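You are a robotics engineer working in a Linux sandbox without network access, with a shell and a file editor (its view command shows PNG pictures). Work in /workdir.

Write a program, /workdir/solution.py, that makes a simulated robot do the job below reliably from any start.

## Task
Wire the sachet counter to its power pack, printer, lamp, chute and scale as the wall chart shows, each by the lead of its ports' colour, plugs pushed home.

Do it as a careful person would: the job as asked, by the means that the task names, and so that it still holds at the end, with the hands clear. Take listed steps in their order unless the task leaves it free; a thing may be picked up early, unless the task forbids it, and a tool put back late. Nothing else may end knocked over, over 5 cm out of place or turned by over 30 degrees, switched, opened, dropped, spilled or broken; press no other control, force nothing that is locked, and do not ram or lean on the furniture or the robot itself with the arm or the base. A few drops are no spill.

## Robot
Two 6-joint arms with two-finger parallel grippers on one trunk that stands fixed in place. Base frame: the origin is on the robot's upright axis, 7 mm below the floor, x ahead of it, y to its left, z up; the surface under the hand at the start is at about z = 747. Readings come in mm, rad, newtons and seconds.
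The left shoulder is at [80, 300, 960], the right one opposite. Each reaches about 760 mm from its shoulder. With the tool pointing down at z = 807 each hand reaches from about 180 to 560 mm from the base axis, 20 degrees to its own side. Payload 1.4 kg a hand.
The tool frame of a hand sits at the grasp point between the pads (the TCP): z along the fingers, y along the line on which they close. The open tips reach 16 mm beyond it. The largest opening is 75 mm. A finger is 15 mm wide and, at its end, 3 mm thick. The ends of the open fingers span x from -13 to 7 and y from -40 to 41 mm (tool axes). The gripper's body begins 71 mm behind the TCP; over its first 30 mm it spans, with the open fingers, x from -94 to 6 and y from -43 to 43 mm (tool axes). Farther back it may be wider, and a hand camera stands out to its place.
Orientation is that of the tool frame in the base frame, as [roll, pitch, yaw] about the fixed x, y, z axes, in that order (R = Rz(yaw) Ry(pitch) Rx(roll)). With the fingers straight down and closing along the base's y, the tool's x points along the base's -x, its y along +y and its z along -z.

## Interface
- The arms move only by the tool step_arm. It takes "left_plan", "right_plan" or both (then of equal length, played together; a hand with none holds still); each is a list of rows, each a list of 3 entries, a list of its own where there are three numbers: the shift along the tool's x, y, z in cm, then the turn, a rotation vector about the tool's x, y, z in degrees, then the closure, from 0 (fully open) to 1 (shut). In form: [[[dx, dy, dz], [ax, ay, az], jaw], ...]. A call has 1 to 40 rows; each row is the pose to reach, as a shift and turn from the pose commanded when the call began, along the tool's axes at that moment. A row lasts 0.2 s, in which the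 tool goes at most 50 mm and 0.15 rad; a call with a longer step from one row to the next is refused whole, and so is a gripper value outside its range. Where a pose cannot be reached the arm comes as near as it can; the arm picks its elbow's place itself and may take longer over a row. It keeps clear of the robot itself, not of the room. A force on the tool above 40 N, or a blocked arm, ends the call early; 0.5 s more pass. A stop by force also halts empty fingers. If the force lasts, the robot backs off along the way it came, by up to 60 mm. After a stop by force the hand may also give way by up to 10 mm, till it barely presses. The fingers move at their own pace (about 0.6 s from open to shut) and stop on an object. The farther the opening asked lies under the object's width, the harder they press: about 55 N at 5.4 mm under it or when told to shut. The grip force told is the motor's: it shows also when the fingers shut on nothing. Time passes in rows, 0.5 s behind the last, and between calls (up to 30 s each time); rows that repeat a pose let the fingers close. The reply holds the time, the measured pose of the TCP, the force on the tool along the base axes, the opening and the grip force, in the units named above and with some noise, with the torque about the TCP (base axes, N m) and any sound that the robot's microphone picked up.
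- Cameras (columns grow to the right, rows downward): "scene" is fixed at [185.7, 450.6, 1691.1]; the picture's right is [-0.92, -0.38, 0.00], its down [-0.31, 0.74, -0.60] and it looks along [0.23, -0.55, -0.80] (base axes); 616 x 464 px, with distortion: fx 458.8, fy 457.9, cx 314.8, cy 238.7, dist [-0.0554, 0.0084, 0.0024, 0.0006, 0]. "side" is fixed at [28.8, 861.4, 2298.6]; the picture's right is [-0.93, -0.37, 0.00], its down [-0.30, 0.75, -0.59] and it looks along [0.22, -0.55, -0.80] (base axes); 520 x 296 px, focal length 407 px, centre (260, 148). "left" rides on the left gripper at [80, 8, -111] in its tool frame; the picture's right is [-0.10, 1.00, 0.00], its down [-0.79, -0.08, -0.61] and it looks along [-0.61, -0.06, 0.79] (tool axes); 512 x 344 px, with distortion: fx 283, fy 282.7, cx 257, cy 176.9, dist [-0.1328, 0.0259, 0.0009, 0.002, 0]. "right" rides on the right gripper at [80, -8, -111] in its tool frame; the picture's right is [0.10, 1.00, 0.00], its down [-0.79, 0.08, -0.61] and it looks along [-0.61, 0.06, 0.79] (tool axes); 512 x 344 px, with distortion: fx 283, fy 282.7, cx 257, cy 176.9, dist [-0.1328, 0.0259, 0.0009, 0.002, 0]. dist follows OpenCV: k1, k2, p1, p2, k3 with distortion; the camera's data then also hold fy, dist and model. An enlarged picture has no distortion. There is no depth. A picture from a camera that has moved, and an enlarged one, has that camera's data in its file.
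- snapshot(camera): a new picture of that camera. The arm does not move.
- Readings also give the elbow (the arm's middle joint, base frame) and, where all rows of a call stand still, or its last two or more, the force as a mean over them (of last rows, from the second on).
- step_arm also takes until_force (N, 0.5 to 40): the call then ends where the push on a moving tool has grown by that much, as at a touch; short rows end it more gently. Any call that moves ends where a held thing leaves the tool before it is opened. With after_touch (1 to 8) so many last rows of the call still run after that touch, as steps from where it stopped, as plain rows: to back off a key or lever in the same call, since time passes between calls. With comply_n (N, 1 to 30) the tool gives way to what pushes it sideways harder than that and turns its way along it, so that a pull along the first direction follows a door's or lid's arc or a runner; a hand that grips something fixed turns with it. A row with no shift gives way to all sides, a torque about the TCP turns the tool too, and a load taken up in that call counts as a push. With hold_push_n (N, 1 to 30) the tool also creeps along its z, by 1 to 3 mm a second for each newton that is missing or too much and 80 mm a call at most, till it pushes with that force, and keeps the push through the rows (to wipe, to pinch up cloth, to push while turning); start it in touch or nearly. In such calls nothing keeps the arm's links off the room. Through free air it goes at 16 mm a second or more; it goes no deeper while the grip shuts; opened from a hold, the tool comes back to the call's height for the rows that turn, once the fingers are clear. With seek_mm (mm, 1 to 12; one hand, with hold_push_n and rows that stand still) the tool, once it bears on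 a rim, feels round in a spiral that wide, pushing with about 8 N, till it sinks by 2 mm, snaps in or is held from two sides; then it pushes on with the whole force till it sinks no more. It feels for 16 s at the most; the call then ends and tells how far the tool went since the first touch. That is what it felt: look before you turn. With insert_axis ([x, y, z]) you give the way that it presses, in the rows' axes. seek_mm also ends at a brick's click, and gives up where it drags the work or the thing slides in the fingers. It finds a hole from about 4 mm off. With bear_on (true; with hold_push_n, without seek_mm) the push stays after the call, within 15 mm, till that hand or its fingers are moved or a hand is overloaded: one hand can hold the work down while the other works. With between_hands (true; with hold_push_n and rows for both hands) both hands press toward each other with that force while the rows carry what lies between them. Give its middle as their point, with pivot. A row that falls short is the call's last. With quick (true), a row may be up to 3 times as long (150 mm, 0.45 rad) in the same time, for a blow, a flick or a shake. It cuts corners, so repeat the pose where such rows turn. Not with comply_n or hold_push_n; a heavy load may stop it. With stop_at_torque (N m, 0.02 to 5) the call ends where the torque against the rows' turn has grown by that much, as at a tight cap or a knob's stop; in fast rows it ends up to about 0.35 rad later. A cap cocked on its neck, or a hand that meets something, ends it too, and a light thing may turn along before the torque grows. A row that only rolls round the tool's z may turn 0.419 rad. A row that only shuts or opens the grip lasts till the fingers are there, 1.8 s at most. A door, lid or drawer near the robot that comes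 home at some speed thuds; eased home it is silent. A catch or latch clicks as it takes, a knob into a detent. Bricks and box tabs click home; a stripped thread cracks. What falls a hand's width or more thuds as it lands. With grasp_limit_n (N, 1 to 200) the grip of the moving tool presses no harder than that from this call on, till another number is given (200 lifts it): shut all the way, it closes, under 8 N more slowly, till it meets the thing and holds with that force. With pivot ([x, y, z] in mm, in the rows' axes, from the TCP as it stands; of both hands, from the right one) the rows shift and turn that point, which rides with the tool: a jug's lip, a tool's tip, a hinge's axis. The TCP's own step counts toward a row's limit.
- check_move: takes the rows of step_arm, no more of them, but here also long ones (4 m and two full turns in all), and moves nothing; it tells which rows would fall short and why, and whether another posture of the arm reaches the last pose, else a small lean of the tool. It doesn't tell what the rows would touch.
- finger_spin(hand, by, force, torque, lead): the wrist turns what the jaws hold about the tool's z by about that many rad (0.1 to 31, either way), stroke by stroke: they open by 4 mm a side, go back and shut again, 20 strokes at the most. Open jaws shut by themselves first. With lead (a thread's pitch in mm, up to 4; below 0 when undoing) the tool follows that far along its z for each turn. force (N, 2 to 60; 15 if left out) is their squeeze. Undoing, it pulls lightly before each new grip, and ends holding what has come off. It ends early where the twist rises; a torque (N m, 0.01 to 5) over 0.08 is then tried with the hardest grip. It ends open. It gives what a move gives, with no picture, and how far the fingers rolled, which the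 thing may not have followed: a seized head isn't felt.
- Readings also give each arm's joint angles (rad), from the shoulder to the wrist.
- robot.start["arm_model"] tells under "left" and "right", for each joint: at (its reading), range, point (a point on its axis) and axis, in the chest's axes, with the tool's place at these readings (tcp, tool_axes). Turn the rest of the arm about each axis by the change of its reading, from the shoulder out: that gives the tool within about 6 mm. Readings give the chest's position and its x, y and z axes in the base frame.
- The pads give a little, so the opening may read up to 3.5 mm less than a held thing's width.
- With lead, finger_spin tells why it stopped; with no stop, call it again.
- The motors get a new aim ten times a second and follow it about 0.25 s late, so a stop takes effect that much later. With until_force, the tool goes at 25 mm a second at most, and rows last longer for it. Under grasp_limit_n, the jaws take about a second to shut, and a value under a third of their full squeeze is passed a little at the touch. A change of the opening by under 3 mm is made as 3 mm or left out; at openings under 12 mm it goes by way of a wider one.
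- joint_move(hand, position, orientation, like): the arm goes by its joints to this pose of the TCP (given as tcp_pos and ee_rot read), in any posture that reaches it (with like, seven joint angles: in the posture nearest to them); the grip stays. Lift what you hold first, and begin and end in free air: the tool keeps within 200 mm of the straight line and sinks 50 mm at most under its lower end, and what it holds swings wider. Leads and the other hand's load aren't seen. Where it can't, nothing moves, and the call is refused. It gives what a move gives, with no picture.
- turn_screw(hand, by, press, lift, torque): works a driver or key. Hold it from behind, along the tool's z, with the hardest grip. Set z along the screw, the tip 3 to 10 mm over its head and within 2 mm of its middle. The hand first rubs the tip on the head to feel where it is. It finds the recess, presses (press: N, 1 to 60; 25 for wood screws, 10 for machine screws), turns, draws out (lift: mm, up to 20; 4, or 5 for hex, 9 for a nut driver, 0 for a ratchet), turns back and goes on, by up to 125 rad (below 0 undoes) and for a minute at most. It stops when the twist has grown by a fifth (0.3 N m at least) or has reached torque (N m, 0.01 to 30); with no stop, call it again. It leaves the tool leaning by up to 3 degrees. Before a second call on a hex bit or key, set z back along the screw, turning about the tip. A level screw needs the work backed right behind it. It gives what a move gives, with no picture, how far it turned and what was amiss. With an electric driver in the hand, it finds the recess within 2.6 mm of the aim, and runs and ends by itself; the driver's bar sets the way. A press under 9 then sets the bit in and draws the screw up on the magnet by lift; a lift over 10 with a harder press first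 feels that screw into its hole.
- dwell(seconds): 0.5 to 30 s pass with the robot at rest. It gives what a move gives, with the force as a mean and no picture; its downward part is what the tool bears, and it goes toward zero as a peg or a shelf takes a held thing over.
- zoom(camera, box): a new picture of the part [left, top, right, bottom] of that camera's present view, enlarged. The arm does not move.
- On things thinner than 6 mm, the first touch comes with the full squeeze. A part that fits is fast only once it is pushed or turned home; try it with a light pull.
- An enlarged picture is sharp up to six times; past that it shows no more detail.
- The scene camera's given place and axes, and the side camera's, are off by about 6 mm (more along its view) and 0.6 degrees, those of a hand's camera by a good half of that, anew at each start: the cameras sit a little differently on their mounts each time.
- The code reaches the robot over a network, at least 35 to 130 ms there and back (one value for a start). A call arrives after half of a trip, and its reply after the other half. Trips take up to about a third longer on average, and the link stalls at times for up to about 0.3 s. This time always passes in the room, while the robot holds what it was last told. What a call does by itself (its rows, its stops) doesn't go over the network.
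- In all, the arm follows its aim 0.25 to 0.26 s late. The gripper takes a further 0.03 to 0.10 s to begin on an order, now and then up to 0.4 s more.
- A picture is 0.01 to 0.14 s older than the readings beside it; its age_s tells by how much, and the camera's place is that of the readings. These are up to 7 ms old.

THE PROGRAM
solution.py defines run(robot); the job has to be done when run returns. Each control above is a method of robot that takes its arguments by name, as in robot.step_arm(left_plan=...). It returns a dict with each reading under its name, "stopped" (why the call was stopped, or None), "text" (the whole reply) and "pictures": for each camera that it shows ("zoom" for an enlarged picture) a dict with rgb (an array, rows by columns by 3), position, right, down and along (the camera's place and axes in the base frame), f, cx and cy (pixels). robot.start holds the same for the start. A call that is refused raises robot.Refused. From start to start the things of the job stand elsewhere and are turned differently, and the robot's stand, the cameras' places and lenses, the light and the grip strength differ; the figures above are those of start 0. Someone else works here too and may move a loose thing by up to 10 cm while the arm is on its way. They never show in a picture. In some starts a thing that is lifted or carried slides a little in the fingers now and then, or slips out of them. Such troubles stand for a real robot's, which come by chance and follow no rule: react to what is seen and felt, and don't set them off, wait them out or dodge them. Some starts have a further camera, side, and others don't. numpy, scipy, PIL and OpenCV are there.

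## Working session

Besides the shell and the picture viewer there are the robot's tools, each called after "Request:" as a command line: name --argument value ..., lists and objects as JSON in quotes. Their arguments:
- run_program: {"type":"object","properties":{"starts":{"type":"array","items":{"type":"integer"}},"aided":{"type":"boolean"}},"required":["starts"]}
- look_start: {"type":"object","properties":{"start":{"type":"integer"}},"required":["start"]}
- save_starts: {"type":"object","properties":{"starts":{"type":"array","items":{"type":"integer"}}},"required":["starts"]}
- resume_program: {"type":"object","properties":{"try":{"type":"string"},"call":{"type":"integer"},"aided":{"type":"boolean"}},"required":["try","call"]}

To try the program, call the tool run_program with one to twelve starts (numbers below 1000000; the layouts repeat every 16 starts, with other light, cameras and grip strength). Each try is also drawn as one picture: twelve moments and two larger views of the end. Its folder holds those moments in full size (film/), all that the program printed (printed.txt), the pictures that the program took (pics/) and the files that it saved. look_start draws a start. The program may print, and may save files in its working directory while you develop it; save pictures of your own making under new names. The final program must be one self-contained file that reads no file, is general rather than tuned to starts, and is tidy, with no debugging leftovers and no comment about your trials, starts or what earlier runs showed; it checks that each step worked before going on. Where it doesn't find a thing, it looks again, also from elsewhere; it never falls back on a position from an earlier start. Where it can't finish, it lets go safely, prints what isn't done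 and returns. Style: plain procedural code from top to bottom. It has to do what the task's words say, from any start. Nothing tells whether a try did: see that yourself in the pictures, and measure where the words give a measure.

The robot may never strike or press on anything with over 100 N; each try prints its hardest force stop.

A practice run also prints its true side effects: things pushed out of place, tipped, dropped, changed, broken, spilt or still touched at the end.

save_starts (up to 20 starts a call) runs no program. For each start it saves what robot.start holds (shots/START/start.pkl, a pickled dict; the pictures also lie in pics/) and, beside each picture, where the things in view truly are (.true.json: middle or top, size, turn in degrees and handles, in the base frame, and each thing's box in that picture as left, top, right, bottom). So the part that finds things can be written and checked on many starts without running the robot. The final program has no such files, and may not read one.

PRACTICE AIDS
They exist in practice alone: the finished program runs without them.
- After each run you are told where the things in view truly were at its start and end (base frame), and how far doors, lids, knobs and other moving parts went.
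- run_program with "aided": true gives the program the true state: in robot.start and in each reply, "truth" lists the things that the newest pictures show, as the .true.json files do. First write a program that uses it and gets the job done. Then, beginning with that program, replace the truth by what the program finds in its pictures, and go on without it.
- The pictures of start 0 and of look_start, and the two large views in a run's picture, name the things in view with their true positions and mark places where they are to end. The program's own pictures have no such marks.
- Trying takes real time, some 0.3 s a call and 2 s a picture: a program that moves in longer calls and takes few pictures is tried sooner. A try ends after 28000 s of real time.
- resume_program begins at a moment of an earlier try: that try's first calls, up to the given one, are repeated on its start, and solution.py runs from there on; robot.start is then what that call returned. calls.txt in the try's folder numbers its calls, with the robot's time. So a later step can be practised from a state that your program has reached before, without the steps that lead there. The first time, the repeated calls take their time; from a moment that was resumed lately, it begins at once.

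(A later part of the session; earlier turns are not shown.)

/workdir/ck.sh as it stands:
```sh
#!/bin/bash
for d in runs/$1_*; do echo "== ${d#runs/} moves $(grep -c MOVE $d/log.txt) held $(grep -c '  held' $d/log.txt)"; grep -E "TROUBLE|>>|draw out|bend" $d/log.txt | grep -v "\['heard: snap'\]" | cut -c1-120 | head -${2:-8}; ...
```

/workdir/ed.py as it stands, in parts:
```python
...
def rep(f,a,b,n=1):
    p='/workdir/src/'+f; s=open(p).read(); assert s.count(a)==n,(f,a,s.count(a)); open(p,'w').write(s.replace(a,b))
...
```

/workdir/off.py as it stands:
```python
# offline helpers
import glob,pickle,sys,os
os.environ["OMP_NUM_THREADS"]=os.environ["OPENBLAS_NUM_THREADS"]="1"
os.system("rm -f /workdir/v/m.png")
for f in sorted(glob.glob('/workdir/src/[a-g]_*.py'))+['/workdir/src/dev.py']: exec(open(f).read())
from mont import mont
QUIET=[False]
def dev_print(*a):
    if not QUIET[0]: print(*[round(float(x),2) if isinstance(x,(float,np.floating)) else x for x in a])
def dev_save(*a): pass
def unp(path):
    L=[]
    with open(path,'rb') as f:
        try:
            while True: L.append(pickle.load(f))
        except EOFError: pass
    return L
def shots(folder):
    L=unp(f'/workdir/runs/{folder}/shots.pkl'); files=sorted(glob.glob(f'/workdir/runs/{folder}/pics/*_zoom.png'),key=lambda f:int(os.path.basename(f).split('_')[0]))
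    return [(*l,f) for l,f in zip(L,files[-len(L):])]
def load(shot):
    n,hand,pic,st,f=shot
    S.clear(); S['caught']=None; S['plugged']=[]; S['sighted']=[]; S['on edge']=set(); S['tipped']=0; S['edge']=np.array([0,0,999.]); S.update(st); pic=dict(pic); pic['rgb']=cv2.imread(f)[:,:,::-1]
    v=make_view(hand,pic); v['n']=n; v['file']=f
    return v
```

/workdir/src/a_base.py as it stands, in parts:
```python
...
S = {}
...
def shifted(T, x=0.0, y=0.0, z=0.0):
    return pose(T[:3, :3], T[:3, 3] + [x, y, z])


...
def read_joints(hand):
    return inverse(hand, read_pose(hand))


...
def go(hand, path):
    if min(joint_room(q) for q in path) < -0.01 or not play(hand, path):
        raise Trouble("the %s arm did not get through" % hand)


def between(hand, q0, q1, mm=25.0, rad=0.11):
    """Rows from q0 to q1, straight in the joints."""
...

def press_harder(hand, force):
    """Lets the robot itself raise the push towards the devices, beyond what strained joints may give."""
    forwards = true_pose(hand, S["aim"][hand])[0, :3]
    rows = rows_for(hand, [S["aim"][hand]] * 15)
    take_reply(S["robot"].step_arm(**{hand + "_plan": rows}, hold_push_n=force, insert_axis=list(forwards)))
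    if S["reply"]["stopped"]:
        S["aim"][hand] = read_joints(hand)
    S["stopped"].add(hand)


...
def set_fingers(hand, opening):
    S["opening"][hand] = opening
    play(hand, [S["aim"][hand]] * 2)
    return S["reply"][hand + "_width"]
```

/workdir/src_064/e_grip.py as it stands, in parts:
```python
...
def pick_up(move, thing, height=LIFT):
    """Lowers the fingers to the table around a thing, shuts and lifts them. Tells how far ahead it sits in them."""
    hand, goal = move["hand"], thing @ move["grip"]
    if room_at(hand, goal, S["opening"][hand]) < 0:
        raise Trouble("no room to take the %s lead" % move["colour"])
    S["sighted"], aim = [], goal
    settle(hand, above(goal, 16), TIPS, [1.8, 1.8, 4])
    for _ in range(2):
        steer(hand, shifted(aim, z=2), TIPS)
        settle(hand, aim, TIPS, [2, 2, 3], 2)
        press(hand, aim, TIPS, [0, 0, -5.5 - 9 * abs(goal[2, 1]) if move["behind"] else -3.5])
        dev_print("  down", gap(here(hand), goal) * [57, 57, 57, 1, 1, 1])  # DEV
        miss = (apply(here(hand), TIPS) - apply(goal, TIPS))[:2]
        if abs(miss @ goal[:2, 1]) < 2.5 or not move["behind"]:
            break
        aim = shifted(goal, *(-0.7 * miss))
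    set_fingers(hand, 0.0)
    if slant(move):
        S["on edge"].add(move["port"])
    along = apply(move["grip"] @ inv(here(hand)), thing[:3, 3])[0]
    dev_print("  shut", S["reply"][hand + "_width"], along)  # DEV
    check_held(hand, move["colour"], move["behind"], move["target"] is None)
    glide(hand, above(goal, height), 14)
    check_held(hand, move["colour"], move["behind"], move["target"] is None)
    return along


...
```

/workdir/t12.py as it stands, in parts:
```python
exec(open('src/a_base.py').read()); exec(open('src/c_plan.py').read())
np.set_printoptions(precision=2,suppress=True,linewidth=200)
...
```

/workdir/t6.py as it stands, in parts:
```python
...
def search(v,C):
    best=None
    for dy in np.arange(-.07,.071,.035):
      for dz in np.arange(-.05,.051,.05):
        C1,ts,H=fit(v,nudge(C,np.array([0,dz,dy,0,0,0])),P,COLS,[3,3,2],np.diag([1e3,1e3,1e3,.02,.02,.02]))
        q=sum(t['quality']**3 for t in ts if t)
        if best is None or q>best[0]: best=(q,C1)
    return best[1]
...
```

Request:
run_program --starts '[5009,5010,5011,5013,5014,5028,5035,5021,5015,5016,5017,5018]'

```text
start 5009: the program ran to its end; ended at 992 s after 794 calls; force stops 0; side effects: none; picture: runs/065_start5009/film.png
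truly, at the start (base frame, mm): black lead middle [346.0, -53.0, 735.0]; black plug middle [353.0, 159.0, 738.0], turned -21.0 degrees; black plug middle [335.0, -267.0, 738.0], turned 167.0 degrees; white lead middle [366.0, -12.0, 737.0]; white plug middle [447.0, 159.0, 738.0], turned -53.0 degrees; white plug middle [399.0, -209.0, 738.0], turned -175.0 degrees; yellow lead middle [226.0, -67.0, 731.0]; yellow plug middle [265.0, 119.0, 738.0], turned -61.0 degrees; yellow plug middle [311.0, -257.0, 738.0], turned -143.0 degrees; red lead middle [455.0, -9.0, 736.0]; red plug middle [497.0, 183.0, 738.0], turned -39.0 degrees; red plug middle [525.0, -208.0, 738.0], turned -155.0 degrees; blue lead middle [490.0, -92.0, 735.0]; blue plug middle [508.0, 125.0, 738.0], turned -5.0 degrees; blue plug middle [472.0, -308.0, 738.0], turned 175.0 degrees; large check weight middle [502.0, 449.0, 764.0], turned 4.0 degrees
truly, at the end (base frame, mm): black lead middle [409.0, 187.0, 753.0]; black plug middle [503.0, 306.0, 772.0], turned -86.0 degrees; black plug middle [517.0, 109.0, 772.0], turned -86.0 degrees; white lead middle [412.0, 126.0, 749.0]; white plug middle [510.0, 204.0, 772.0], turned -86.0 degrees; white plug middle [520.0, 59.0, 772.0], turned -86.0 degrees; yellow lead middle [423.0, -93.0, 752.0]; yellow plug middle [527.0, 9.0, 772.0], turned -86.0 degrees; yellow plug middle [539.0, -160.0, 772.0], turned -86.0 degrees; red lead middle [434.0, -161.0, 751.0]; red plug middle [530.0, -40.0, 772.0], turned -86.0 degrees; red plug middle [545.0, -247.0, 772.0], turned -86.0 degrees; blue lead middle [451.0, -231.0, 750.0]; blue plug middle [533.0, -91.0, 772.0], turned -86.0 degrees; blue plug middle [553.0, -364.0, 772.0], turned -88.0 degrees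; large check weight middle [506.0, 395.0, 764.0], turned 4.0 degrees
home 10 plugged 10 setbacks 0

start 5010: the program ran to its end; ended at 1384 s after 1127 calls; force stops 0; side effects: none; picture: runs/065_start5010/film.png
truly, at the start (base frame, mm): black lead middle [414.0, 50.0, 742.0]; black plug middle [360.0, 251.0, 746.0], turned 32.0 degrees; black plug middle [403.0, -163.0, 746.0], turned 171.0 degrees; white lead middle [454.0, -104.0, 742.0]; white plug middle [450.0, 110.0, 746.0], turned -4.0 degrees; white plug middle [468.0, -317.0, 746.0], turned 178.0 degrees; yellow lead middle [198.0, -87.0, 742.0]; yellow plug middle [252.0, 112.0, 746.0], turned -27.0 degrees; yellow plug middle [266.0, -274.0, 746.0], turned -144.0 degrees; red lead middle [468.0, -16.0, 744.0]; red plug middle [483.0, 201.0, 746.0], turned -1.0 degrees; red plug middle [426.0, -229.0, 746.0], turned 162.0 degrees; blue lead middle [358.0, -74.0, 742.0]; blue plug middle [402.0, 131.0, 746.0], turned -6.0 degrees; blue plug middle [397.0, -270.0, 746.0], turned -147.0 degrees; large check weight middle [490.0, 376.0, 771.0], turned -1.0 degrees
truly, at the end (base frame, mm): black lead middle [375.0, 201.0, 758.0]; black plug middle [479.0, 288.0, 779.0], turned -92.0 degrees; black plug middle [475.0, 90.0, 779.0], turned -91.0 degrees; white lead middle [382.0, 160.0, 763.0]; white plug middle [476.0, 186.0, 781.0], turned -96.0 degrees; white plug middle [473.0, 41.0, 779.0], turned -95.0 degrees; yellow lead middle [365.0, -99.0, 758.0]; yellow plug middle [475.0, -10.0, 779.0], turned -91.0 degrees; yellow plug middle [472.0, -180.0, 779.0], turned -91.0 degrees; red lead middle [386.0, -156.0, 755.0]; red plug middle [475.0, -60.0, 779.0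], turned -91.0 degrees; red plug middle [470.0, -267.0, 779.0], turned -91.0 degrees; blue lead middle [393.0, -240.0, 760.0]; blue plug middle [473.0, -110.0, 779.0], turned -91.0 degrees; blue plug middle [467.0, -385.0, 779.0], turned -91.0 degrees; large check weight middle [490.0, 376.0, 771.0], turned -1.0 degrees
home 10 plugged 10 setbacks 1

start 5011: the program ran to its end; ended at 1186 s after 947 calls; force stops 1, the hardest at 40 N; side effects: none; picture: runs/065_start5011/film.png
truly, at the start (base frame, mm): black lead middle [333.0, 90.0, 744.0]; black plug middle [360.0, 302.0, 746.0], turned -11.0 degrees; black plug middle [370.0, -116.0, 746.0], turned -155.0 degrees; white lead middle [404.0, -65.0, 742.0]; white plug middle [380.0, 145.0, 746.0], turned 21.0 degrees; white plug middle [372.0, -276.0, 746.0], turned 169.0 degrees; yellow lead middle [260.0, -65.0, 742.0]; yellow plug middle [211.0, 146.0, 746.0], turned 10.0 degrees; yellow plug middle [276.0, -278.0, 746.0], turned 171.0 degrees; red lead middle [433.0, 51.0, 742.0]; red plug middle [424.0, 264.0, 746.0], turned -9.0 degrees; red plug middle [472.0, -161.0, 746.0], turned -173.0 degrees; blue lead middle [313.0, -58.0, 742.0]; blue plug middle [299.0, 156.0, 746.0], turned 18.0 degrees; blue plug middle [301.0, -274.0, 746.0], turned 179.0 degrees; large check weight middle [460.0, 400.0, 771.0], turned 2.0 degrees
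truly, at the end (base frame, mm): black lead middle [353.0, 210.0, 761.0]; black plug middle [455.0, 312.0, 779.0], turned -94.0 degrees; black plug middle [463.0, 114.0, 779.0], turned 92.0 degrees; white lead middle [352.0, 131.0, 757.0]; white plug middle [459.0, 209.0, 779.0], turned -88.0 degrees; white plug middle [465.0, 65.0, 779.0], turned -88.0 degrees; yellow lead middle [363.0, -71.0, 760.0]; yellow plug middle [469.0, 15.0, 779.0], turned -88.0 degrees; yellow plug middle [476.0, -155.0, 780.0], turned -88.0 degrees; red lead middle [371.0, -147.0, 761.0]; red plug middle [471.0, -35.0, 779.0], turned 93.0 degrees; red plug middle [480.0, -242.0, 779.0], turned 92.0 degrees; blue lead middle [385.0, -226.0, 764.0]; blue plug middle [473.0, -86.0, 779.0], turned -87.0 degrees; blue plug middle [485.0, -360.0, 779.0], turned -89.0 degrees; large check weight middle [460.0, 400.0, 771.0], turned 2.0 degrees
home 10 plugged 10 setbacks 0

start 5013: the program ran to its end; ended at 1026 s after 876 calls; force stops 0; side effects: none; picture: runs/065_start5013/film.png
truly, at the start (base frame, mm): black lead middle [270.0, 15.0, 746.0]; black plug middle [326.0, 224.0, 748.0], turned -14.0 degrees; black plug middle [231.0, -196.0, 748.0], turned 176.0 degrees; white lead middle [397.0, -49.0, 744.0]; white plug middle [421.0, 165.0, 748.0], turned -7.0 degrees; white plug middle [372.0, -263.0, 748.0], turned 173.0 degrees; yellow lead middle [268.0, -96.0, 745.0]; yellow plug middle [279.0, 121.0, 748.0], turned -3.0 degrees; yellow plug middle [228.0, -309.0, 748.0], turned 162.0 degrees; red lead middle [412.0, 37.0, 747.0]; red plug middle [504.0, 226.0, 748.0], turned -28.0 degrees; red plug middle [435.0, -155.0, 749.0], turned -141.0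 degrees; blue lead middle [374.0, -92.0, 745.0]; blue plug middle [369.0, 118.0, 748.0], turned 29.0 degrees; blue plug middle [285.0, -267.0, 748.0], turned 107.0 degrees; large check weight middle [528.0, 357.0, 774.0], turned -6.0 degrees
truly, at the end (base frame, mm): black lead middle [396.0, 185.0, 763.0]; black plug middle [510.0, 271.0, 782.0], turned -96.0 degrees; black plug middle [491.0, 74.0, 782.0], turned -96.0 degrees; white lead middle [384.0, 114.0, 760.0]; white plug middle [499.0, 168.0, 782.0], turned -96.0 degrees; white plug middle [485.0, 24.0, 782.0], turned -95.0 degrees; yellow lead middle [366.0, -96.0, 762.0]; yellow plug middle [483.0, -26.0, 782.0], turned -95.0 degrees; yellow plug middle [466.0, -196.0, 782.0], turned -96.0 degrees; red lead middle [365.0, -167.0, 760.0]; red plug middle [478.0, -76.0, 782.0], turned -96.0 degrees; red plug middle [458.0, -282.0, 782.0], turned -96.0 degrees; blue lead middle [369.0, -252.0, 764.0]; blue plug middle [473.0, -126.0, 782.0], turned -96.0 degrees; blue plug middle [446.0, -399.0, 782.0], turned -96.0 degrees; large check weight middle [528.0, 357.0, 774.0], turned -6.0 degrees
home 10 plugged 10 setbacks 0

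start 5014: the program ran to its end; ended at 1072 s after 899 calls; force stops 0; side effects: none; picture: runs/065_start5014/film.png
truly, at the start (base frame, mm): black lead middle [436.0, 150.0, 747.0]; black plug middle [407.0, 349.0, 749.0], turned -25.0 degrees; black plug middle [536.0, -37.0, 749.0], turned -146.0 degrees; white lead middle [377.0, 47.0, 748.0]; white plug middle [362.0, 240.0, 749.0], turned 6.0 degrees; white plug middle [485.0, -115.0, 749.0], turned -121.0 degrees; yellow lead middle [280.0, 48.0, 746.0]; yellow plug middle [280.0, 248.0, 749.0], turned -41.0 degrees; yellow plug middle [368.0, -147.0, 749.0], turned -145.0 degrees; red lead middle [479.0, 2.0, 746.0]; red plug middle [361.0, 181.0, 752.0], turned 44.0 degrees; red plug middle [543.0, -203.0, 749.0], turned -167.0 degrees; blue lead middle [376.0, 21.0, 745.0]; blue plug middle [333.0, 232.0, 749.0], turned 19.0 degrees; blue plug middle [411.0, -193.0, 749.0], turned -168.0 degrees; large check weight middle [438.0, 487.0, 775.0], turned 13.0 degrees
truly, at the end (base frame, mm): black lead middle [371.0, 278.0, 765.0]; black plug middle [449.0, 399.0, 783.0], turned -77.0 degrees; black plug middle [495.0, 206.0, 783.0], turned -77.0 degrees; white lead middle [383.0, 213.0, 761.0]; white plug middle [472.0, 298.0, 782.0], turned -77.0 degrees; white plug middle [506.0, 158.0, 783.0], turned -77.0 degrees; yellow lead middle [432.0, -2.0, 763.0]; yellow plug middle [520.0, 109.0, 783.0], turned -77.0 degrees; yellow plug middle [559.0, -56.0, 783.0], turned -77.0 degrees; red lead middle [452.0, -64.0, 761.0]; red plug middle [531.0, 61.0, 783.0], turned -79.0 degrees; red plug middle [579.0, -141.0, 783.0], turned -76.0 degrees; blue lead middle [482.0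, -141.0, 765.0]; blue plug middle [542.0, 12.0, 783.0], turned -76.0 degrees; blue plug middle [605.0, -255.0, 783.0], turned -78.0 degrees; large check weight middle [438.0, 487.0, 775.0], turned 13.0 degrees
home 10 plugged 10 setbacks 0

start 5028: the program ran to its end; ended at 1262 s after 1073 calls; force stops 0; side effects: none; picture: runs/065_start5028/film.png
truly, at the start (base frame, mm): black lead middle [275.0, 197.0, 739.0]; black plug middle [337.0, 383.0, 743.0], turned -54.0 degrees; black plug middle [296.0, -15.0, 743.0], turned -174.0 degrees; white lead middle [426.0, 105.0, 742.0]; white plug middle [369.0, 289.0, 743.0], turned 48.0 degrees; white plug middle [413.0, -107.0, 743.0], turned -180.0 degrees; yellow lead middle [196.0, -22.0, 738.0]; yellow plug middle [250.0, 186.0, 743.0], turned -8.0 degrees; yellow plug middle [221.0, -216.0, 743.0], turned -129.0 degrees; red lead middle [438.0, 47.0, 740.0]; red plug middle [462.0, 262.0, 743.0], turned -13.0 degrees; red plug middle [455.0, -169.0, 743.0], turned -168.0 degrees; blue lead middle [447.0, 134.0, 739.0]; blue plug middle [405.0, 347.0, 743.0], turned 13.0 degrees; blue plug middle [462.0, -81.0, 743.0], turned 174.0 degrees; large check weight middle [460.0, 463.0, 769.0], turned 3.0 degrees
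truly, at the end (base frame, mm): black lead middle [357.0, 269.0, 757.0]; black plug middle [456.0, 375.0, 776.0], turned -86.0 degrees; black plug middle [468.0, 177.0, 776.0], turned -87.0 degrees; white lead middle [356.0, 196.0, 755.0]; white plug middle [462.0, 272.0, 776.0], turned -87.0 degrees; white plug middle [471.0, 127.0, 776.0], turned -86.0 degrees; yellow lead middle [371.0, -9.0, 757.0]; yellow plug middle [476.0, 78.0, 776.0], turned -87.0 degrees; yellow plug middle [487.0, -92.0, 777.0], turned -86.0 degrees; red lead middle [381.0, -77.0, 754.0]; red plug middle [479.0, 28.0, 777.0], turned -87.0 degrees; red plug middle [492.0, -179.0, 777.0], turned -86.0 degrees; blue lead middle [398.0, -167.0, 759.0]; blue plug middle [482.0, -23.0, 777.0], turned -86.0 degrees; blue plug middle [498.0, -297.0, 777.0], turned -87.0 degrees; large check weight middle [460.0, 463.0, 769.0], turned 3.0 degrees
home 10 plugged 10 setbacks 2

start 5035: the program ran to its end; ended at 1089 s after 895 calls; force stops 0; side effects: none; picture: runs/065_start5035/film.png
truly, at the start (base frame, mm): black lead middle [384.0, 93.0, 746.0]; black plug middle [364.0, 287.0, 749.0], turned -18.0 degrees; black plug middle [351.0, -115.0, 750.0], turned 157.0 degrees; white lead middle [438.0, 28.0, 745.0]; white plug middle [438.0, 221.0, 750.0], turned -29.0 degrees; white plug middle [419.0, -183.0, 749.0], turned 162.0 degrees; yellow lead middle [281.0, -45.0, 745.0]; yellow plug middle [312.0, -260.0, 749.0], turned -170.0 degrees; red lead middle [503.0, -73.0, 745.0]; red plug middle [506.0, 145.0, 749.0], turned -1.0 degrees; red plug middle [501.0, -291.0, 749.0], turned 178.0 degrees; blue lead middle [380.0, -7.0, 746.0]; blue plug middle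 [408.0, 208.0, 750.0], turned -12.0 degrees; blue plug middle [374.0, -224.0, 749.0], turned -180.0 degrees; large check weight middle [511.0, 410.0, 775.0], turned 2.0 degrees; large check weight middle [510.0, 464.0, 775.0], turned 2.0 degrees
truly, at the end (base frame, mm): black lead middle [438.0, 172.0, 762.0]; black plug middle [505.0, 321.0, 783.0], turned -86.0 degrees; black plug middle [512.0, 124.0, 782.0], turned -87.0 degrees; white lead middle [441.0, 85.0, 761.0]; white plug middle [508.0, 218.0, 783.0], turned -86.0 degrees; white plug middle [512.0, 74.0, 783.0], turned -88.0 degrees; yellow lead middle [409.0, -66.0, 763.0]; yellow plug middle [517.0, 24.0, 783.0], turned -88.0 degrees; yellow plug middle [523.0, -146.0, 783.0], turned -88.0 degrees; red lead middle [418.0, -132.0, 761.0]; red plug middle [519.0, -26.0, 783.0], turned -88.0 degrees; red plug middle [526.0, -233.0, 783.0], turned -88.0 degrees; blue lead middle [434.0, -207.0, 763.0]; blue plug middle [520.0, -76.0, 782.0], turned -88.0 degrees; blue plug middle [529.0, -351.0, 782.0], turned -88.0 degrees; large check weight middle [511.0, 410.0, 775.0], turned 2.0 degrees
home 10 plugged 10 setbacks 1

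start 5021: the program ran to its end; ended at 1038 s after 826 calls; force stops 0; side effects: none; picture: runs/065_start5021/film.png
truly, at the start (base frame, mm): black lead middle [317.0, 108.0, 739.0]; black plug middle [268.0, 310.0, 743.0], turned 28.0 degrees; black plug middle [315.0, -105.0, 743.0], turned -177.0 degrees; white lead middle [382.0, 210.0, 739.0]; white plug middle [305.0, 409.0, 743.0], turned 17.0 degrees; white plug middle [402.0, 6.0, 743.0], turned 164.0 degrees; yellow lead middle [272.0, 1.0, 739.0]; yellow plug middle [227.0, 214.0, 743.0], turned 8.0 degrees; yellow plug middle [306.0, -214.0, 743.0], turned -171.0 degrees; red lead middle [439.0, 50.0, 739.0]; red plug middle [418.0, 266.0, 743.0], turned 14.0 degrees; red plug middle [434.0, -168.0, 743.0], turned -179.0 degrees; blue lead middle [343.0, -3.0, 739.0]; blue plug middle [341.0, 211.0, 743.0], turned 2.0 degrees; blue plug middle [413.0, -196.0, 743.0], turned -137.0 degrees; large check weight middle [432.0, 499.0, 769.0], turned 6.0 degrees
truly, at the end (base frame, mm): black lead middle [339.0, 298.0, 757.0]; black plug middle [432.0, 410.0, 777.0], turned -84.0 degrees; black plug middle [454.0, 213.0, 777.0], turned -83.0 degrees; white lead middle [341.0, 228.0, 755.0]; white plug middle [443.0, 308.0, 777.0], turned -85.0 degrees; white plug middle [459.0, 163.0, 776.0], turned -84.0 degrees; yellow lead middle [366.0, 21.0, 756.0]; yellow plug middle [467.0, 114.0, 777.0], turned -84.0 degrees; yellow plug middle [485.0, -55.0, 777.0], turned -84.0 degrees; red lead middle [379.0, -48.0, 755.0]; red plug middle [472.0, 64.0, 777.0], turned -84.0 degrees; red plug middle [495.0, -141.0, 777.0], turned -84.0 degrees; blue lead middle [400.0, -133.0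, 760.0]; blue plug middle [477.0, 15.0, 776.0], turned -84.0 degrees; blue plug middle [507.0, -259.0, 777.0], turned -84.0 degrees; large check weight middle [432.0, 499.0, 769.0], turned 6.0 degrees
home 10 plugged 10 setbacks 0

start 5015: the program ran to its end; ended at 1001 s after 839 calls; force stops 0; side effects: none; picture: runs/065_start5015/film.png
truly, at the start (base frame, mm): black lead middle [423.0, 242.0, 753.0]; black plug middle [415.0, 429.0, 755.0], turned 53.0 degrees; black plug middle [317.0, 62.0, 755.0], turned 142.0 degrees; white lead middle [394.0, 228.0, 752.0]; white plug middle [376.0, 422.0, 755.0], turned -21.0 degrees; white plug middle [450.0, 38.0, 755.0], turned -174.0 degrees; yellow lead middle [246.0, 99.0, 751.0]; yellow plug middle [291.0, 270.0, 755.0], turned -64.0 degrees; yellow plug middle [350.0, -77.0, 755.0], turned -126.0 degrees; red lead middle [493.0, 92.0, 751.0]; red plug middle [494.0, 308.0, 755.0], turned -4.0 degrees; red plug middle [548.0, -115.0, 755.0], turned -153.0 degrees; blue lead middle [375.0, 150.0, 751.0]; blue plug middle [289.0, 341.0, 755.0], turned 43.0 degrees; blue plug middle [433.0, -53.0, 755.0], turned -142.0 degrees; large check weight middle [457.0, 573.0, 780.0], turned 9.0 degrees
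truly, at the end (base frame, mm): black lead middle [373.0, 377.0, 770.0]; black plug middle [461.0, 485.0, 789.0], turned -81.0 degrees; black plug middle [491.0, 289.0, 788.0], turned -81.0 degrees; white lead middle [379.0, 298.0, 766.0]; white plug middle [476.0, 383.0, 788.0], turned -82.0 degrees; white plug middle [498.0, 240.0, 788.0], turned -81.0 degrees; yellow lead middle [411.0, 93.0, 768.0]; yellow plug middle [508.0, 191.0, 788.0], turned -81.0 degrees; yellow plug middle [534.0, 23.0, 788.0], turned -81.0 degrees; red lead middle [455.0, -15.0, 770.0]; red plug middle [516.0, 141.0, 788.0], turned 99.0 degrees; red plug middle [547.0, -63.0, 788.0], turned 99.0 degrees; blue lead middle [453.0, -57.0, 766.0]; blue plug middle [523.0, 92.0, 788.0], turned -81.0 degrees; blue plug middle [564.0, -180.0, 788.0], turned -81.0 degrees; large check weight middle [457.0, 573.0, 780.0], turned 9.0 degrees
home 10 plugged 10 setbacks 0

start 5016: the program ran to its end; ended at 1154 s after 994 calls; force stops 0; side effects: none; picture: runs/065_start5016/film.png
truly, at the start (base frame, mm): black lead middle [398.0, 79.0, 742.0]; black plug middle [350.0, 282.0, 745.0], turned 43.0 degrees; black plug middle [396.0, -135.0, 745.0], turned 174.0 degrees; white lead middle [383.0, 79.0, 741.0]; white plug middle [396.0, 294.0, 745.0], turned -3.0 degrees; white plug middle [371.0, -136.0, 745.0], turned 177.0 degrees; yellow lead middle [218.0, -87.0, 742.0]; yellow plug middle [269.0, 107.0, 745.0], turned -38.0 degrees; yellow plug middle [289.0, -280.0, 745.0], turned -152.0 degrees; red lead middle [451.0, -81.0, 742.0]; red plug middle [438.0, 136.0, 745.0], turned 0.0 degrees; red plug middle [432.0, -293.0, 745.0], turned 158.0 degrees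; blue lead middle [381.0, -59.0, 744.0]; blue plug middle [328.0, 112.0, 746.0], turned 61.0 degrees; blue plug middle [382.0, -265.0, 745.0], turned -162.0 degrees; large check weight middle [420.0, 395.0, 771.0], turned 7.0 degrees
truly, at the end (base frame, mm): black lead middle [330.0, 201.0, 758.0]; black plug middle [422.0, 307.0, 779.0], turned -83.0 degrees; black plug middle [445.0, 110.0, 779.0], turned -83.0 degrees; white lead middle [333.0, 128.0, 757.0]; white plug middle [434.0, 205.0, 779.0], turned -84.0 degrees; white plug middle [451.0, 61.0, 779.0], turned -83.0 degrees; yellow lead middle [363.0, -93.0, 758.0]; yellow plug middle [460.0, 11.0, 779.0], turned -83.0 degrees; yellow plug middle [480.0, -158.0, 779.0], turned -83.0 degrees; red lead middle [374.0, -152.0, 757.0]; red plug middle [466.0, -38.0, 779.0], turned -83.0 degrees; red plug middle [491.0, -244.0, 779.0], turned -83.0 degrees; blue lead middle [396.0, -237.0, 761.0]; blue plug middle [471.0, -88.0, 779.0], turned -83.0 degrees; blue plug middle [504.0, -361.0, 779.0], turned -83.0 degrees; large check weight middle [420.0, 395.0, 771.0], turned 7.0 degrees
home 10 plugged 10 setbacks 0

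start 5017: the program ran to its end; ended at 1505 s after 1234 calls; force stops 0; side effects: none; picture: runs/065_start5017/film.png
truly, at the start (base frame, mm): black lead middle [373.0, 165.0, 738.0]; black plug middle [377.0, 362.0, 742.0], turned 36.0 degrees; black plug middle [297.0, -33.0, 742.0], turned 162.0 degrees; white lead middle [398.0, 125.0, 740.0]; white plug middle [448.0, 331.0, 742.0], turned -12.0 degrees; white plug middle [427.0, -74.0, 742.0], turned -138.0 degrees; yellow lead middle [283.0, 36.0, 738.0]; yellow plug middle [305.0, 247.0, 742.0], turned -8.0 degrees; yellow plug middle [357.0, -152.0, 742.0], turned -134.0 degrees; red lead middle [485.0, 174.0, 739.0]; red plug middle [482.0, 388.0, 742.0], turned 1.0 degrees; red plug middle [429.0, -29.0, 742.0], turned 152.0 degrees; blue lead middle [489.0, 42.0, 738.0]; blue plug middle [468.0, 258.0, 742.0], turned 6.0 degrees; blue plug middle [510.0, -175.0, 742.0], turned -174.0 degrees
truly, at the end (base frame, mm): black lead middle [381.0, 329.0, 756.0]; black plug middle [475.0, 435.0, 775.0], turned -84.0 degrees; black plug middle [495.0, 239.0, 776.0], turned -84.0 degrees; white lead middle [382.0, 255.0, 754.0]; white plug middle [485.0, 333.0, 775.0], turned -85.0 degrees; white plug middle [499.0, 189.0, 775.0], turned -84.0 degrees; yellow lead middle [406.0, 42.0, 755.0]; yellow plug middle [507.0, 139.0, 776.0], turned -85.0 degrees; yellow plug middle [523.0, -30.0, 776.0], turned -84.0 degrees; red lead middle [425.0, -42.0, 753.0]; red plug middle [512.0, 89.0, 776.0], turned -85.0 degrees; red plug middle [532.0, -117.0, 776.0], turned -84.0 degrees; blue lead middle [440.0, -109.0, 759.0]; blue plug middle [516.0, 40.0, 776.0], turned -84.0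 degrees; blue plug middle [543.0, -234.0, 776.0], turned -85.0 degrees; large check weight middle [476.0, 524.0, 768.0], turned 6.0 degrees
home 10 plugged 10 setbacks 2

start 5018: the program ran to its end; ended at 964 s after 802 calls; force stops 2, the hardest at 40 N; side effects: none; picture: runs/065_start5018/film.png
truly, at the start (base frame, mm): black lead middle [276.0, 40.0, 736.0]; black plug middle [308.0, 248.0, 737.0], turned -15.0 degrees; black plug middle [330.0, -157.0, 738.0], turned -142.0 degrees; white lead middle [460.0, 3.0, 734.0]; white plug middle [481.0, 214.0, 737.0], turned 18.0 degrees; white plug middle [459.0, -211.0, 737.0], turned -171.0 degrees; yellow lead middle [269.0, 5.0, 733.0]; yellow plug middle [268.0, 220.0, 737.0], turned -12.0 degrees; yellow plug middle [267.0, -210.0, 737.0], turned 170.0 degrees; red lead middle [440.0, 142.0, 733.0]; red plug middle [413.0, 355.0, 737.0], turned 16.0 degrees; red plug middle [408.0, -70.0, 737.0], turned 161.0 degrees; blue lead middle [358.0, -20.0, 733.0]; blue plug middle [368.0, 197.0, 737.0], turned -3.0 degrees; blue plug middle [348.0, -237.0, 737.0], turned 177.0 degrees
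truly, at the end (base frame, mm): black lead middle [401.0, 287.0, 751.0]; black plug middle [511.0, 380.0, 771.0], turned -93.0 degrees; black plug middle [500.0, 182.0, 771.0], turned -93.0 degrees; white lead middle [394.0, 205.0, 748.0]; white plug middle [505.0, 277.0, 770.0], turned -93.0 degrees; white plug middle [497.0, 132.0, 770.0], turned -92.0 degrees; yellow lead middle [382.0, 6.0, 750.0]; yellow plug middle [497.0, 82.0, 771.0], turned -93.0 degrees; yellow plug middle [488.0, -87.0, 771.0], turned -93.0 degrees; red lead middle [391.0, -87.0, 750.0]; red plug middle [494.0, 32.0, 771.0], turned -93.0 degrees; red plug middle [483.0, -174.0, 771.0], turned -93.0 degrees; blue lead middle [392.0, -147.0, 750.0]; blue plug middle [491.0, -18.0, 770.0], turned -93.0 degrees; blue plug middle [476.0, -292.0, 771.0], turned -94.0 degrees; large check weight middle [525.0, 467.0, 763.0], turned -3.0 degrees
home 10 plugged 10 setbacks 0
```

```bash
cd /workdir; ./ck.sh 065
```

```text
== 065_start5009 moves 14 held 11
== 065_start5010 moves 23 held 11
[374.2|312] TROUBLE no room to take the white lead 
== 065_start5011 moves 17 held 12
[311.8|256]    >> ['stopped in row 2 (right hand): the force on the tool passed its limit at 40 N (the readings are from
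== 065_start5013 moves 15 held 15
== 065_start5014 moves 17 held 12
== 065_start5015 moves 15 held 10
== 065_start5016 moves 20 held 10
== 065_start5017 moves 24 held 13
[387.7|329]    >> ['stopped in row 6 (right hand): the held thing left the tool; the commanded pose is now the measured 
[387.7|329] TROUBLE the right arm did not get through 
[436.7|369] TROUBLE the fingers do not hold the blue lead 
== 065_start5018 moves 14 held 10
[121.9|113]    >> ['stopped in row 1 (left hand): the force on the tool passed its limit at 40 N (the readings are from 
[175.5|159]    >> ['stopped in row 1 (left hand): the force on the tool passed its limit at 40 N (the readings are from 
== 065_start5021 moves 15 held 11
== 065_start5028 moves 21 held 12
[589.0|507] TROUBLE the white lead does not lie as it seemed to 
[669.4|576] TROUBLE the white lead does not lie as it seemed to 
== 065_start5035 moves 16 held 12
[679.8|565]    >> ['stopped in row 5 (right hand): the held thing left the tool; the commanded pose is now the measured 
[679.8|565] TROUBLE the right arm did not get through 
[738.8|617]   draw out [-120.    149.76  555.  ]
```

```bash
cd /workdir; L() { awk -F'[|\\]]' -v a=$2 -v b=$3 '$2>=a && $2<=b' runs/$1/log.txt | grep -vE "  plug |  end |steer" | sed 's/array//g' | cut -c1-150; }; L 065_start5011 250 262; grep -E "MOVE.*white|seated|snap" runs/065_start5010/log.txt | sed 's/array//g' | cut -c1-120; python3 - <<'E'
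exec(open('off.py').read())
import re
L=[l for l in open('runs/065_start5010/log.txt') if re.search(r'seated [61] ',l)]
ns=[int(l.split('|')[1].split(']')[0]) for l in L]; sh={s[0]:s for s in shots('065_start5010')}
cv2.imwrite('v/m.png',np.vstack([np.hstack([cv2.imread(sh[k][4])[::-1,::-1][:340,:510] for k in (n-1,n)]) for n in ns[-2:]]))
E
```

```text
[310.6|255]   down [-0.25 -0.03  0.01 -0.23 -0.13  0.07]
[311.8|256]    >> ['stopped in row 2 (right hand): the force on the tool passed its limit at 40 N (the readings are from after the stop); the commande
[311.8|256]   shut 11.3 -0.3
[318.6|261]   fit red [ 0.63 -0.47  0.07 -0.01 -0.36  0.15] 1.32
[318.6|261]   held [ 0.63 -0.47  0.07 -0.3  -0.36  0.15] 11.3
[318.6|262]   port 3 [ 0.24  0.31 -0.43] {1: 0.99, 2: 0.98, 4: 0.91}
[318.6|262]   lean 0 -4.08
[183.2|161]    >> ['heard: snap']
[342.6|286]    >> ['heard: snap']
[364.4|309] MOVE left white 6 behind 0 [([-41., 129.,  80.]), ([-150.,  165.,   20.])] grip [ 0.  -0.4 -0.9] 119 
[394.1|335] MOVE left white 6 behind 0 [([-41., 119.,  75.]), ([-90., 265.,  80.])] grip [-0.3 -0.4 -0.9] 76 
[444.3|374] MOVE left white 6 behind 0 [([-89., 276.,  80.])] grip [ 0.7  0.  -0.7] 5 
[488.2|403]    >> ['heard: snap']
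[510.2|426] MOVE left white 1 behind 180.0 [([-97.,  13., -58.]), ([-200.,  146.,  -60.])] grip [ 0.3  0.  -1. ] 65 
[558.8|464] MOVE left white 1 behind 0 [([-83.,  21., -40.])] grip [ 0.7  0.1 -0.7] 7 s12
[601.8|493]    >> ['heard: snap']
[817.0|670]    >> ['heard: snap']
[931.3|760]    >> ['heard: snap']
[1093.3|888]    >> ['heard: snap']
[1196.1|974]    >> ['heard: snap']
[1257.4|1023]    >> ['heard: snap']
[1324.7|1076]    >> ['heard: snap']
[1337.2|1085] seated 9 0.53 [1.27, 1.27, 1.27, 0.52]
[1341.0|1089] seated 8 0.26 [1.51, 1.51, 1.48, 0.54]
[1344.5|1093] seated 7 0.85 [1.49, 1.51, 1.52, 0.7]
[1347.7|1097] seated 4 1.22 [1.22, 1.24, 1.24, 0.49]
[1351.0|1101] seated 3 0.68 [1.29, 1.31, 1.32, 0.45]
[1354.2|1105] seated 2 1.03 [1.52, 1.53, 1.54, 0.54]
[1368.5|1113] seated 1 0.62 [1.53, 1.51, 1.24, 0.38]
[1371.8|1117] seated 0 -0.09 [1.31, 1.31, 1.3, 0.51]
[1375.4|1121] seated 6 0.05 [0.67, 1.2, 0.35, 0.24]
[1379.1|1125] seated 5 0.42 [1.36, 1.36, 1.36, 0.52]
```

View /workdir/v/m.png

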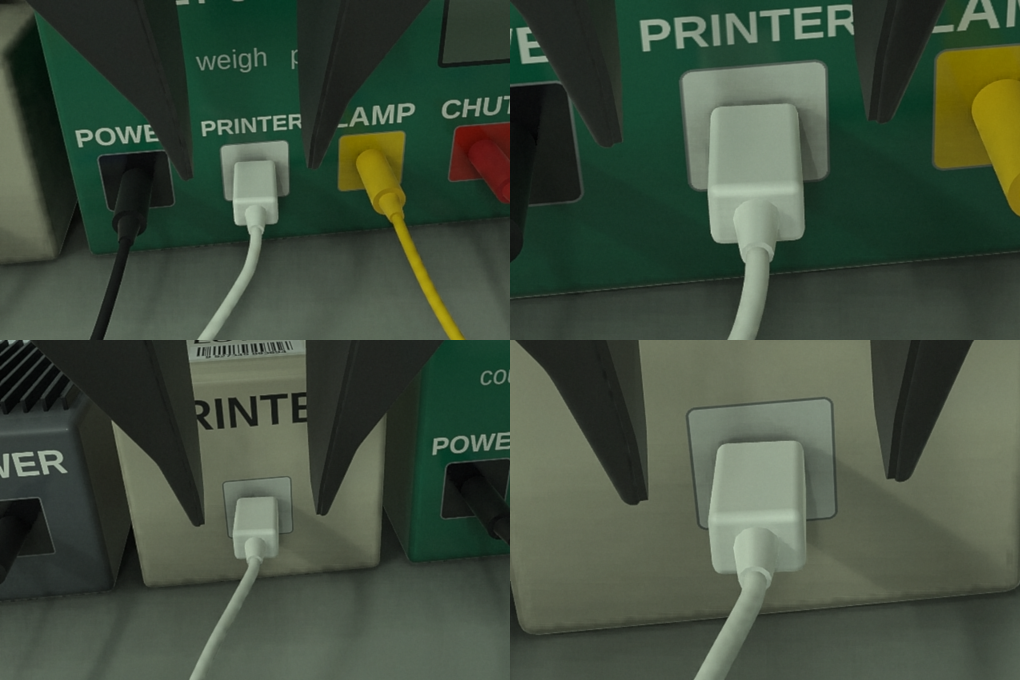

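```bash
cd /workdir; cp -r src src_065; grep -c "read_joints(hand)))" src/e_grip.py; python3 - <<'E'
from ed import *
rep('e_grip.py','''        aim = shifted(goal, *(-0.7 * miss))
    set_fingers(hand, 0.0)
''','''        aim = shifted(goal, *(-0.7 * miss))
    if move["target"] is None:
        relax(hand)
    set_fingers(hand, 0.0)
''')
rep('a_base.py','''def press_harder(hand, force):''','''def relax(hand):
    """Takes most of the strain off the joints and leaves the tool where it is."""
    go(hand, between(hand, S["aim"][hand], 0.15 * S["aim"][hand] + 0.85 * read_joints(hand)))


def press_harder(hand, force):''')
E
diff -r src_065 src; python3 final.py; python3 lint.py; cat src/[a-f]_*.py src/dev.py > solution.py
```

```text
0
diff -r src_065/a_base.py src/a_base.py
348a349,353
> def relax(hand):
>     """Takes most of the strain off the joints and leaves the tool where it is."""
>     go(hand, between(hand, S["aim"][hand], 0.15 * S["aim"][hand] + 0.85 * read_joints(hand)))
> 
> 
diff -r src_065/e_grip.py src/e_grip.py
113a114,115
>     if move["target"] is None:
>         relax(hand)
1902 lines; longest 139
unused set()
```

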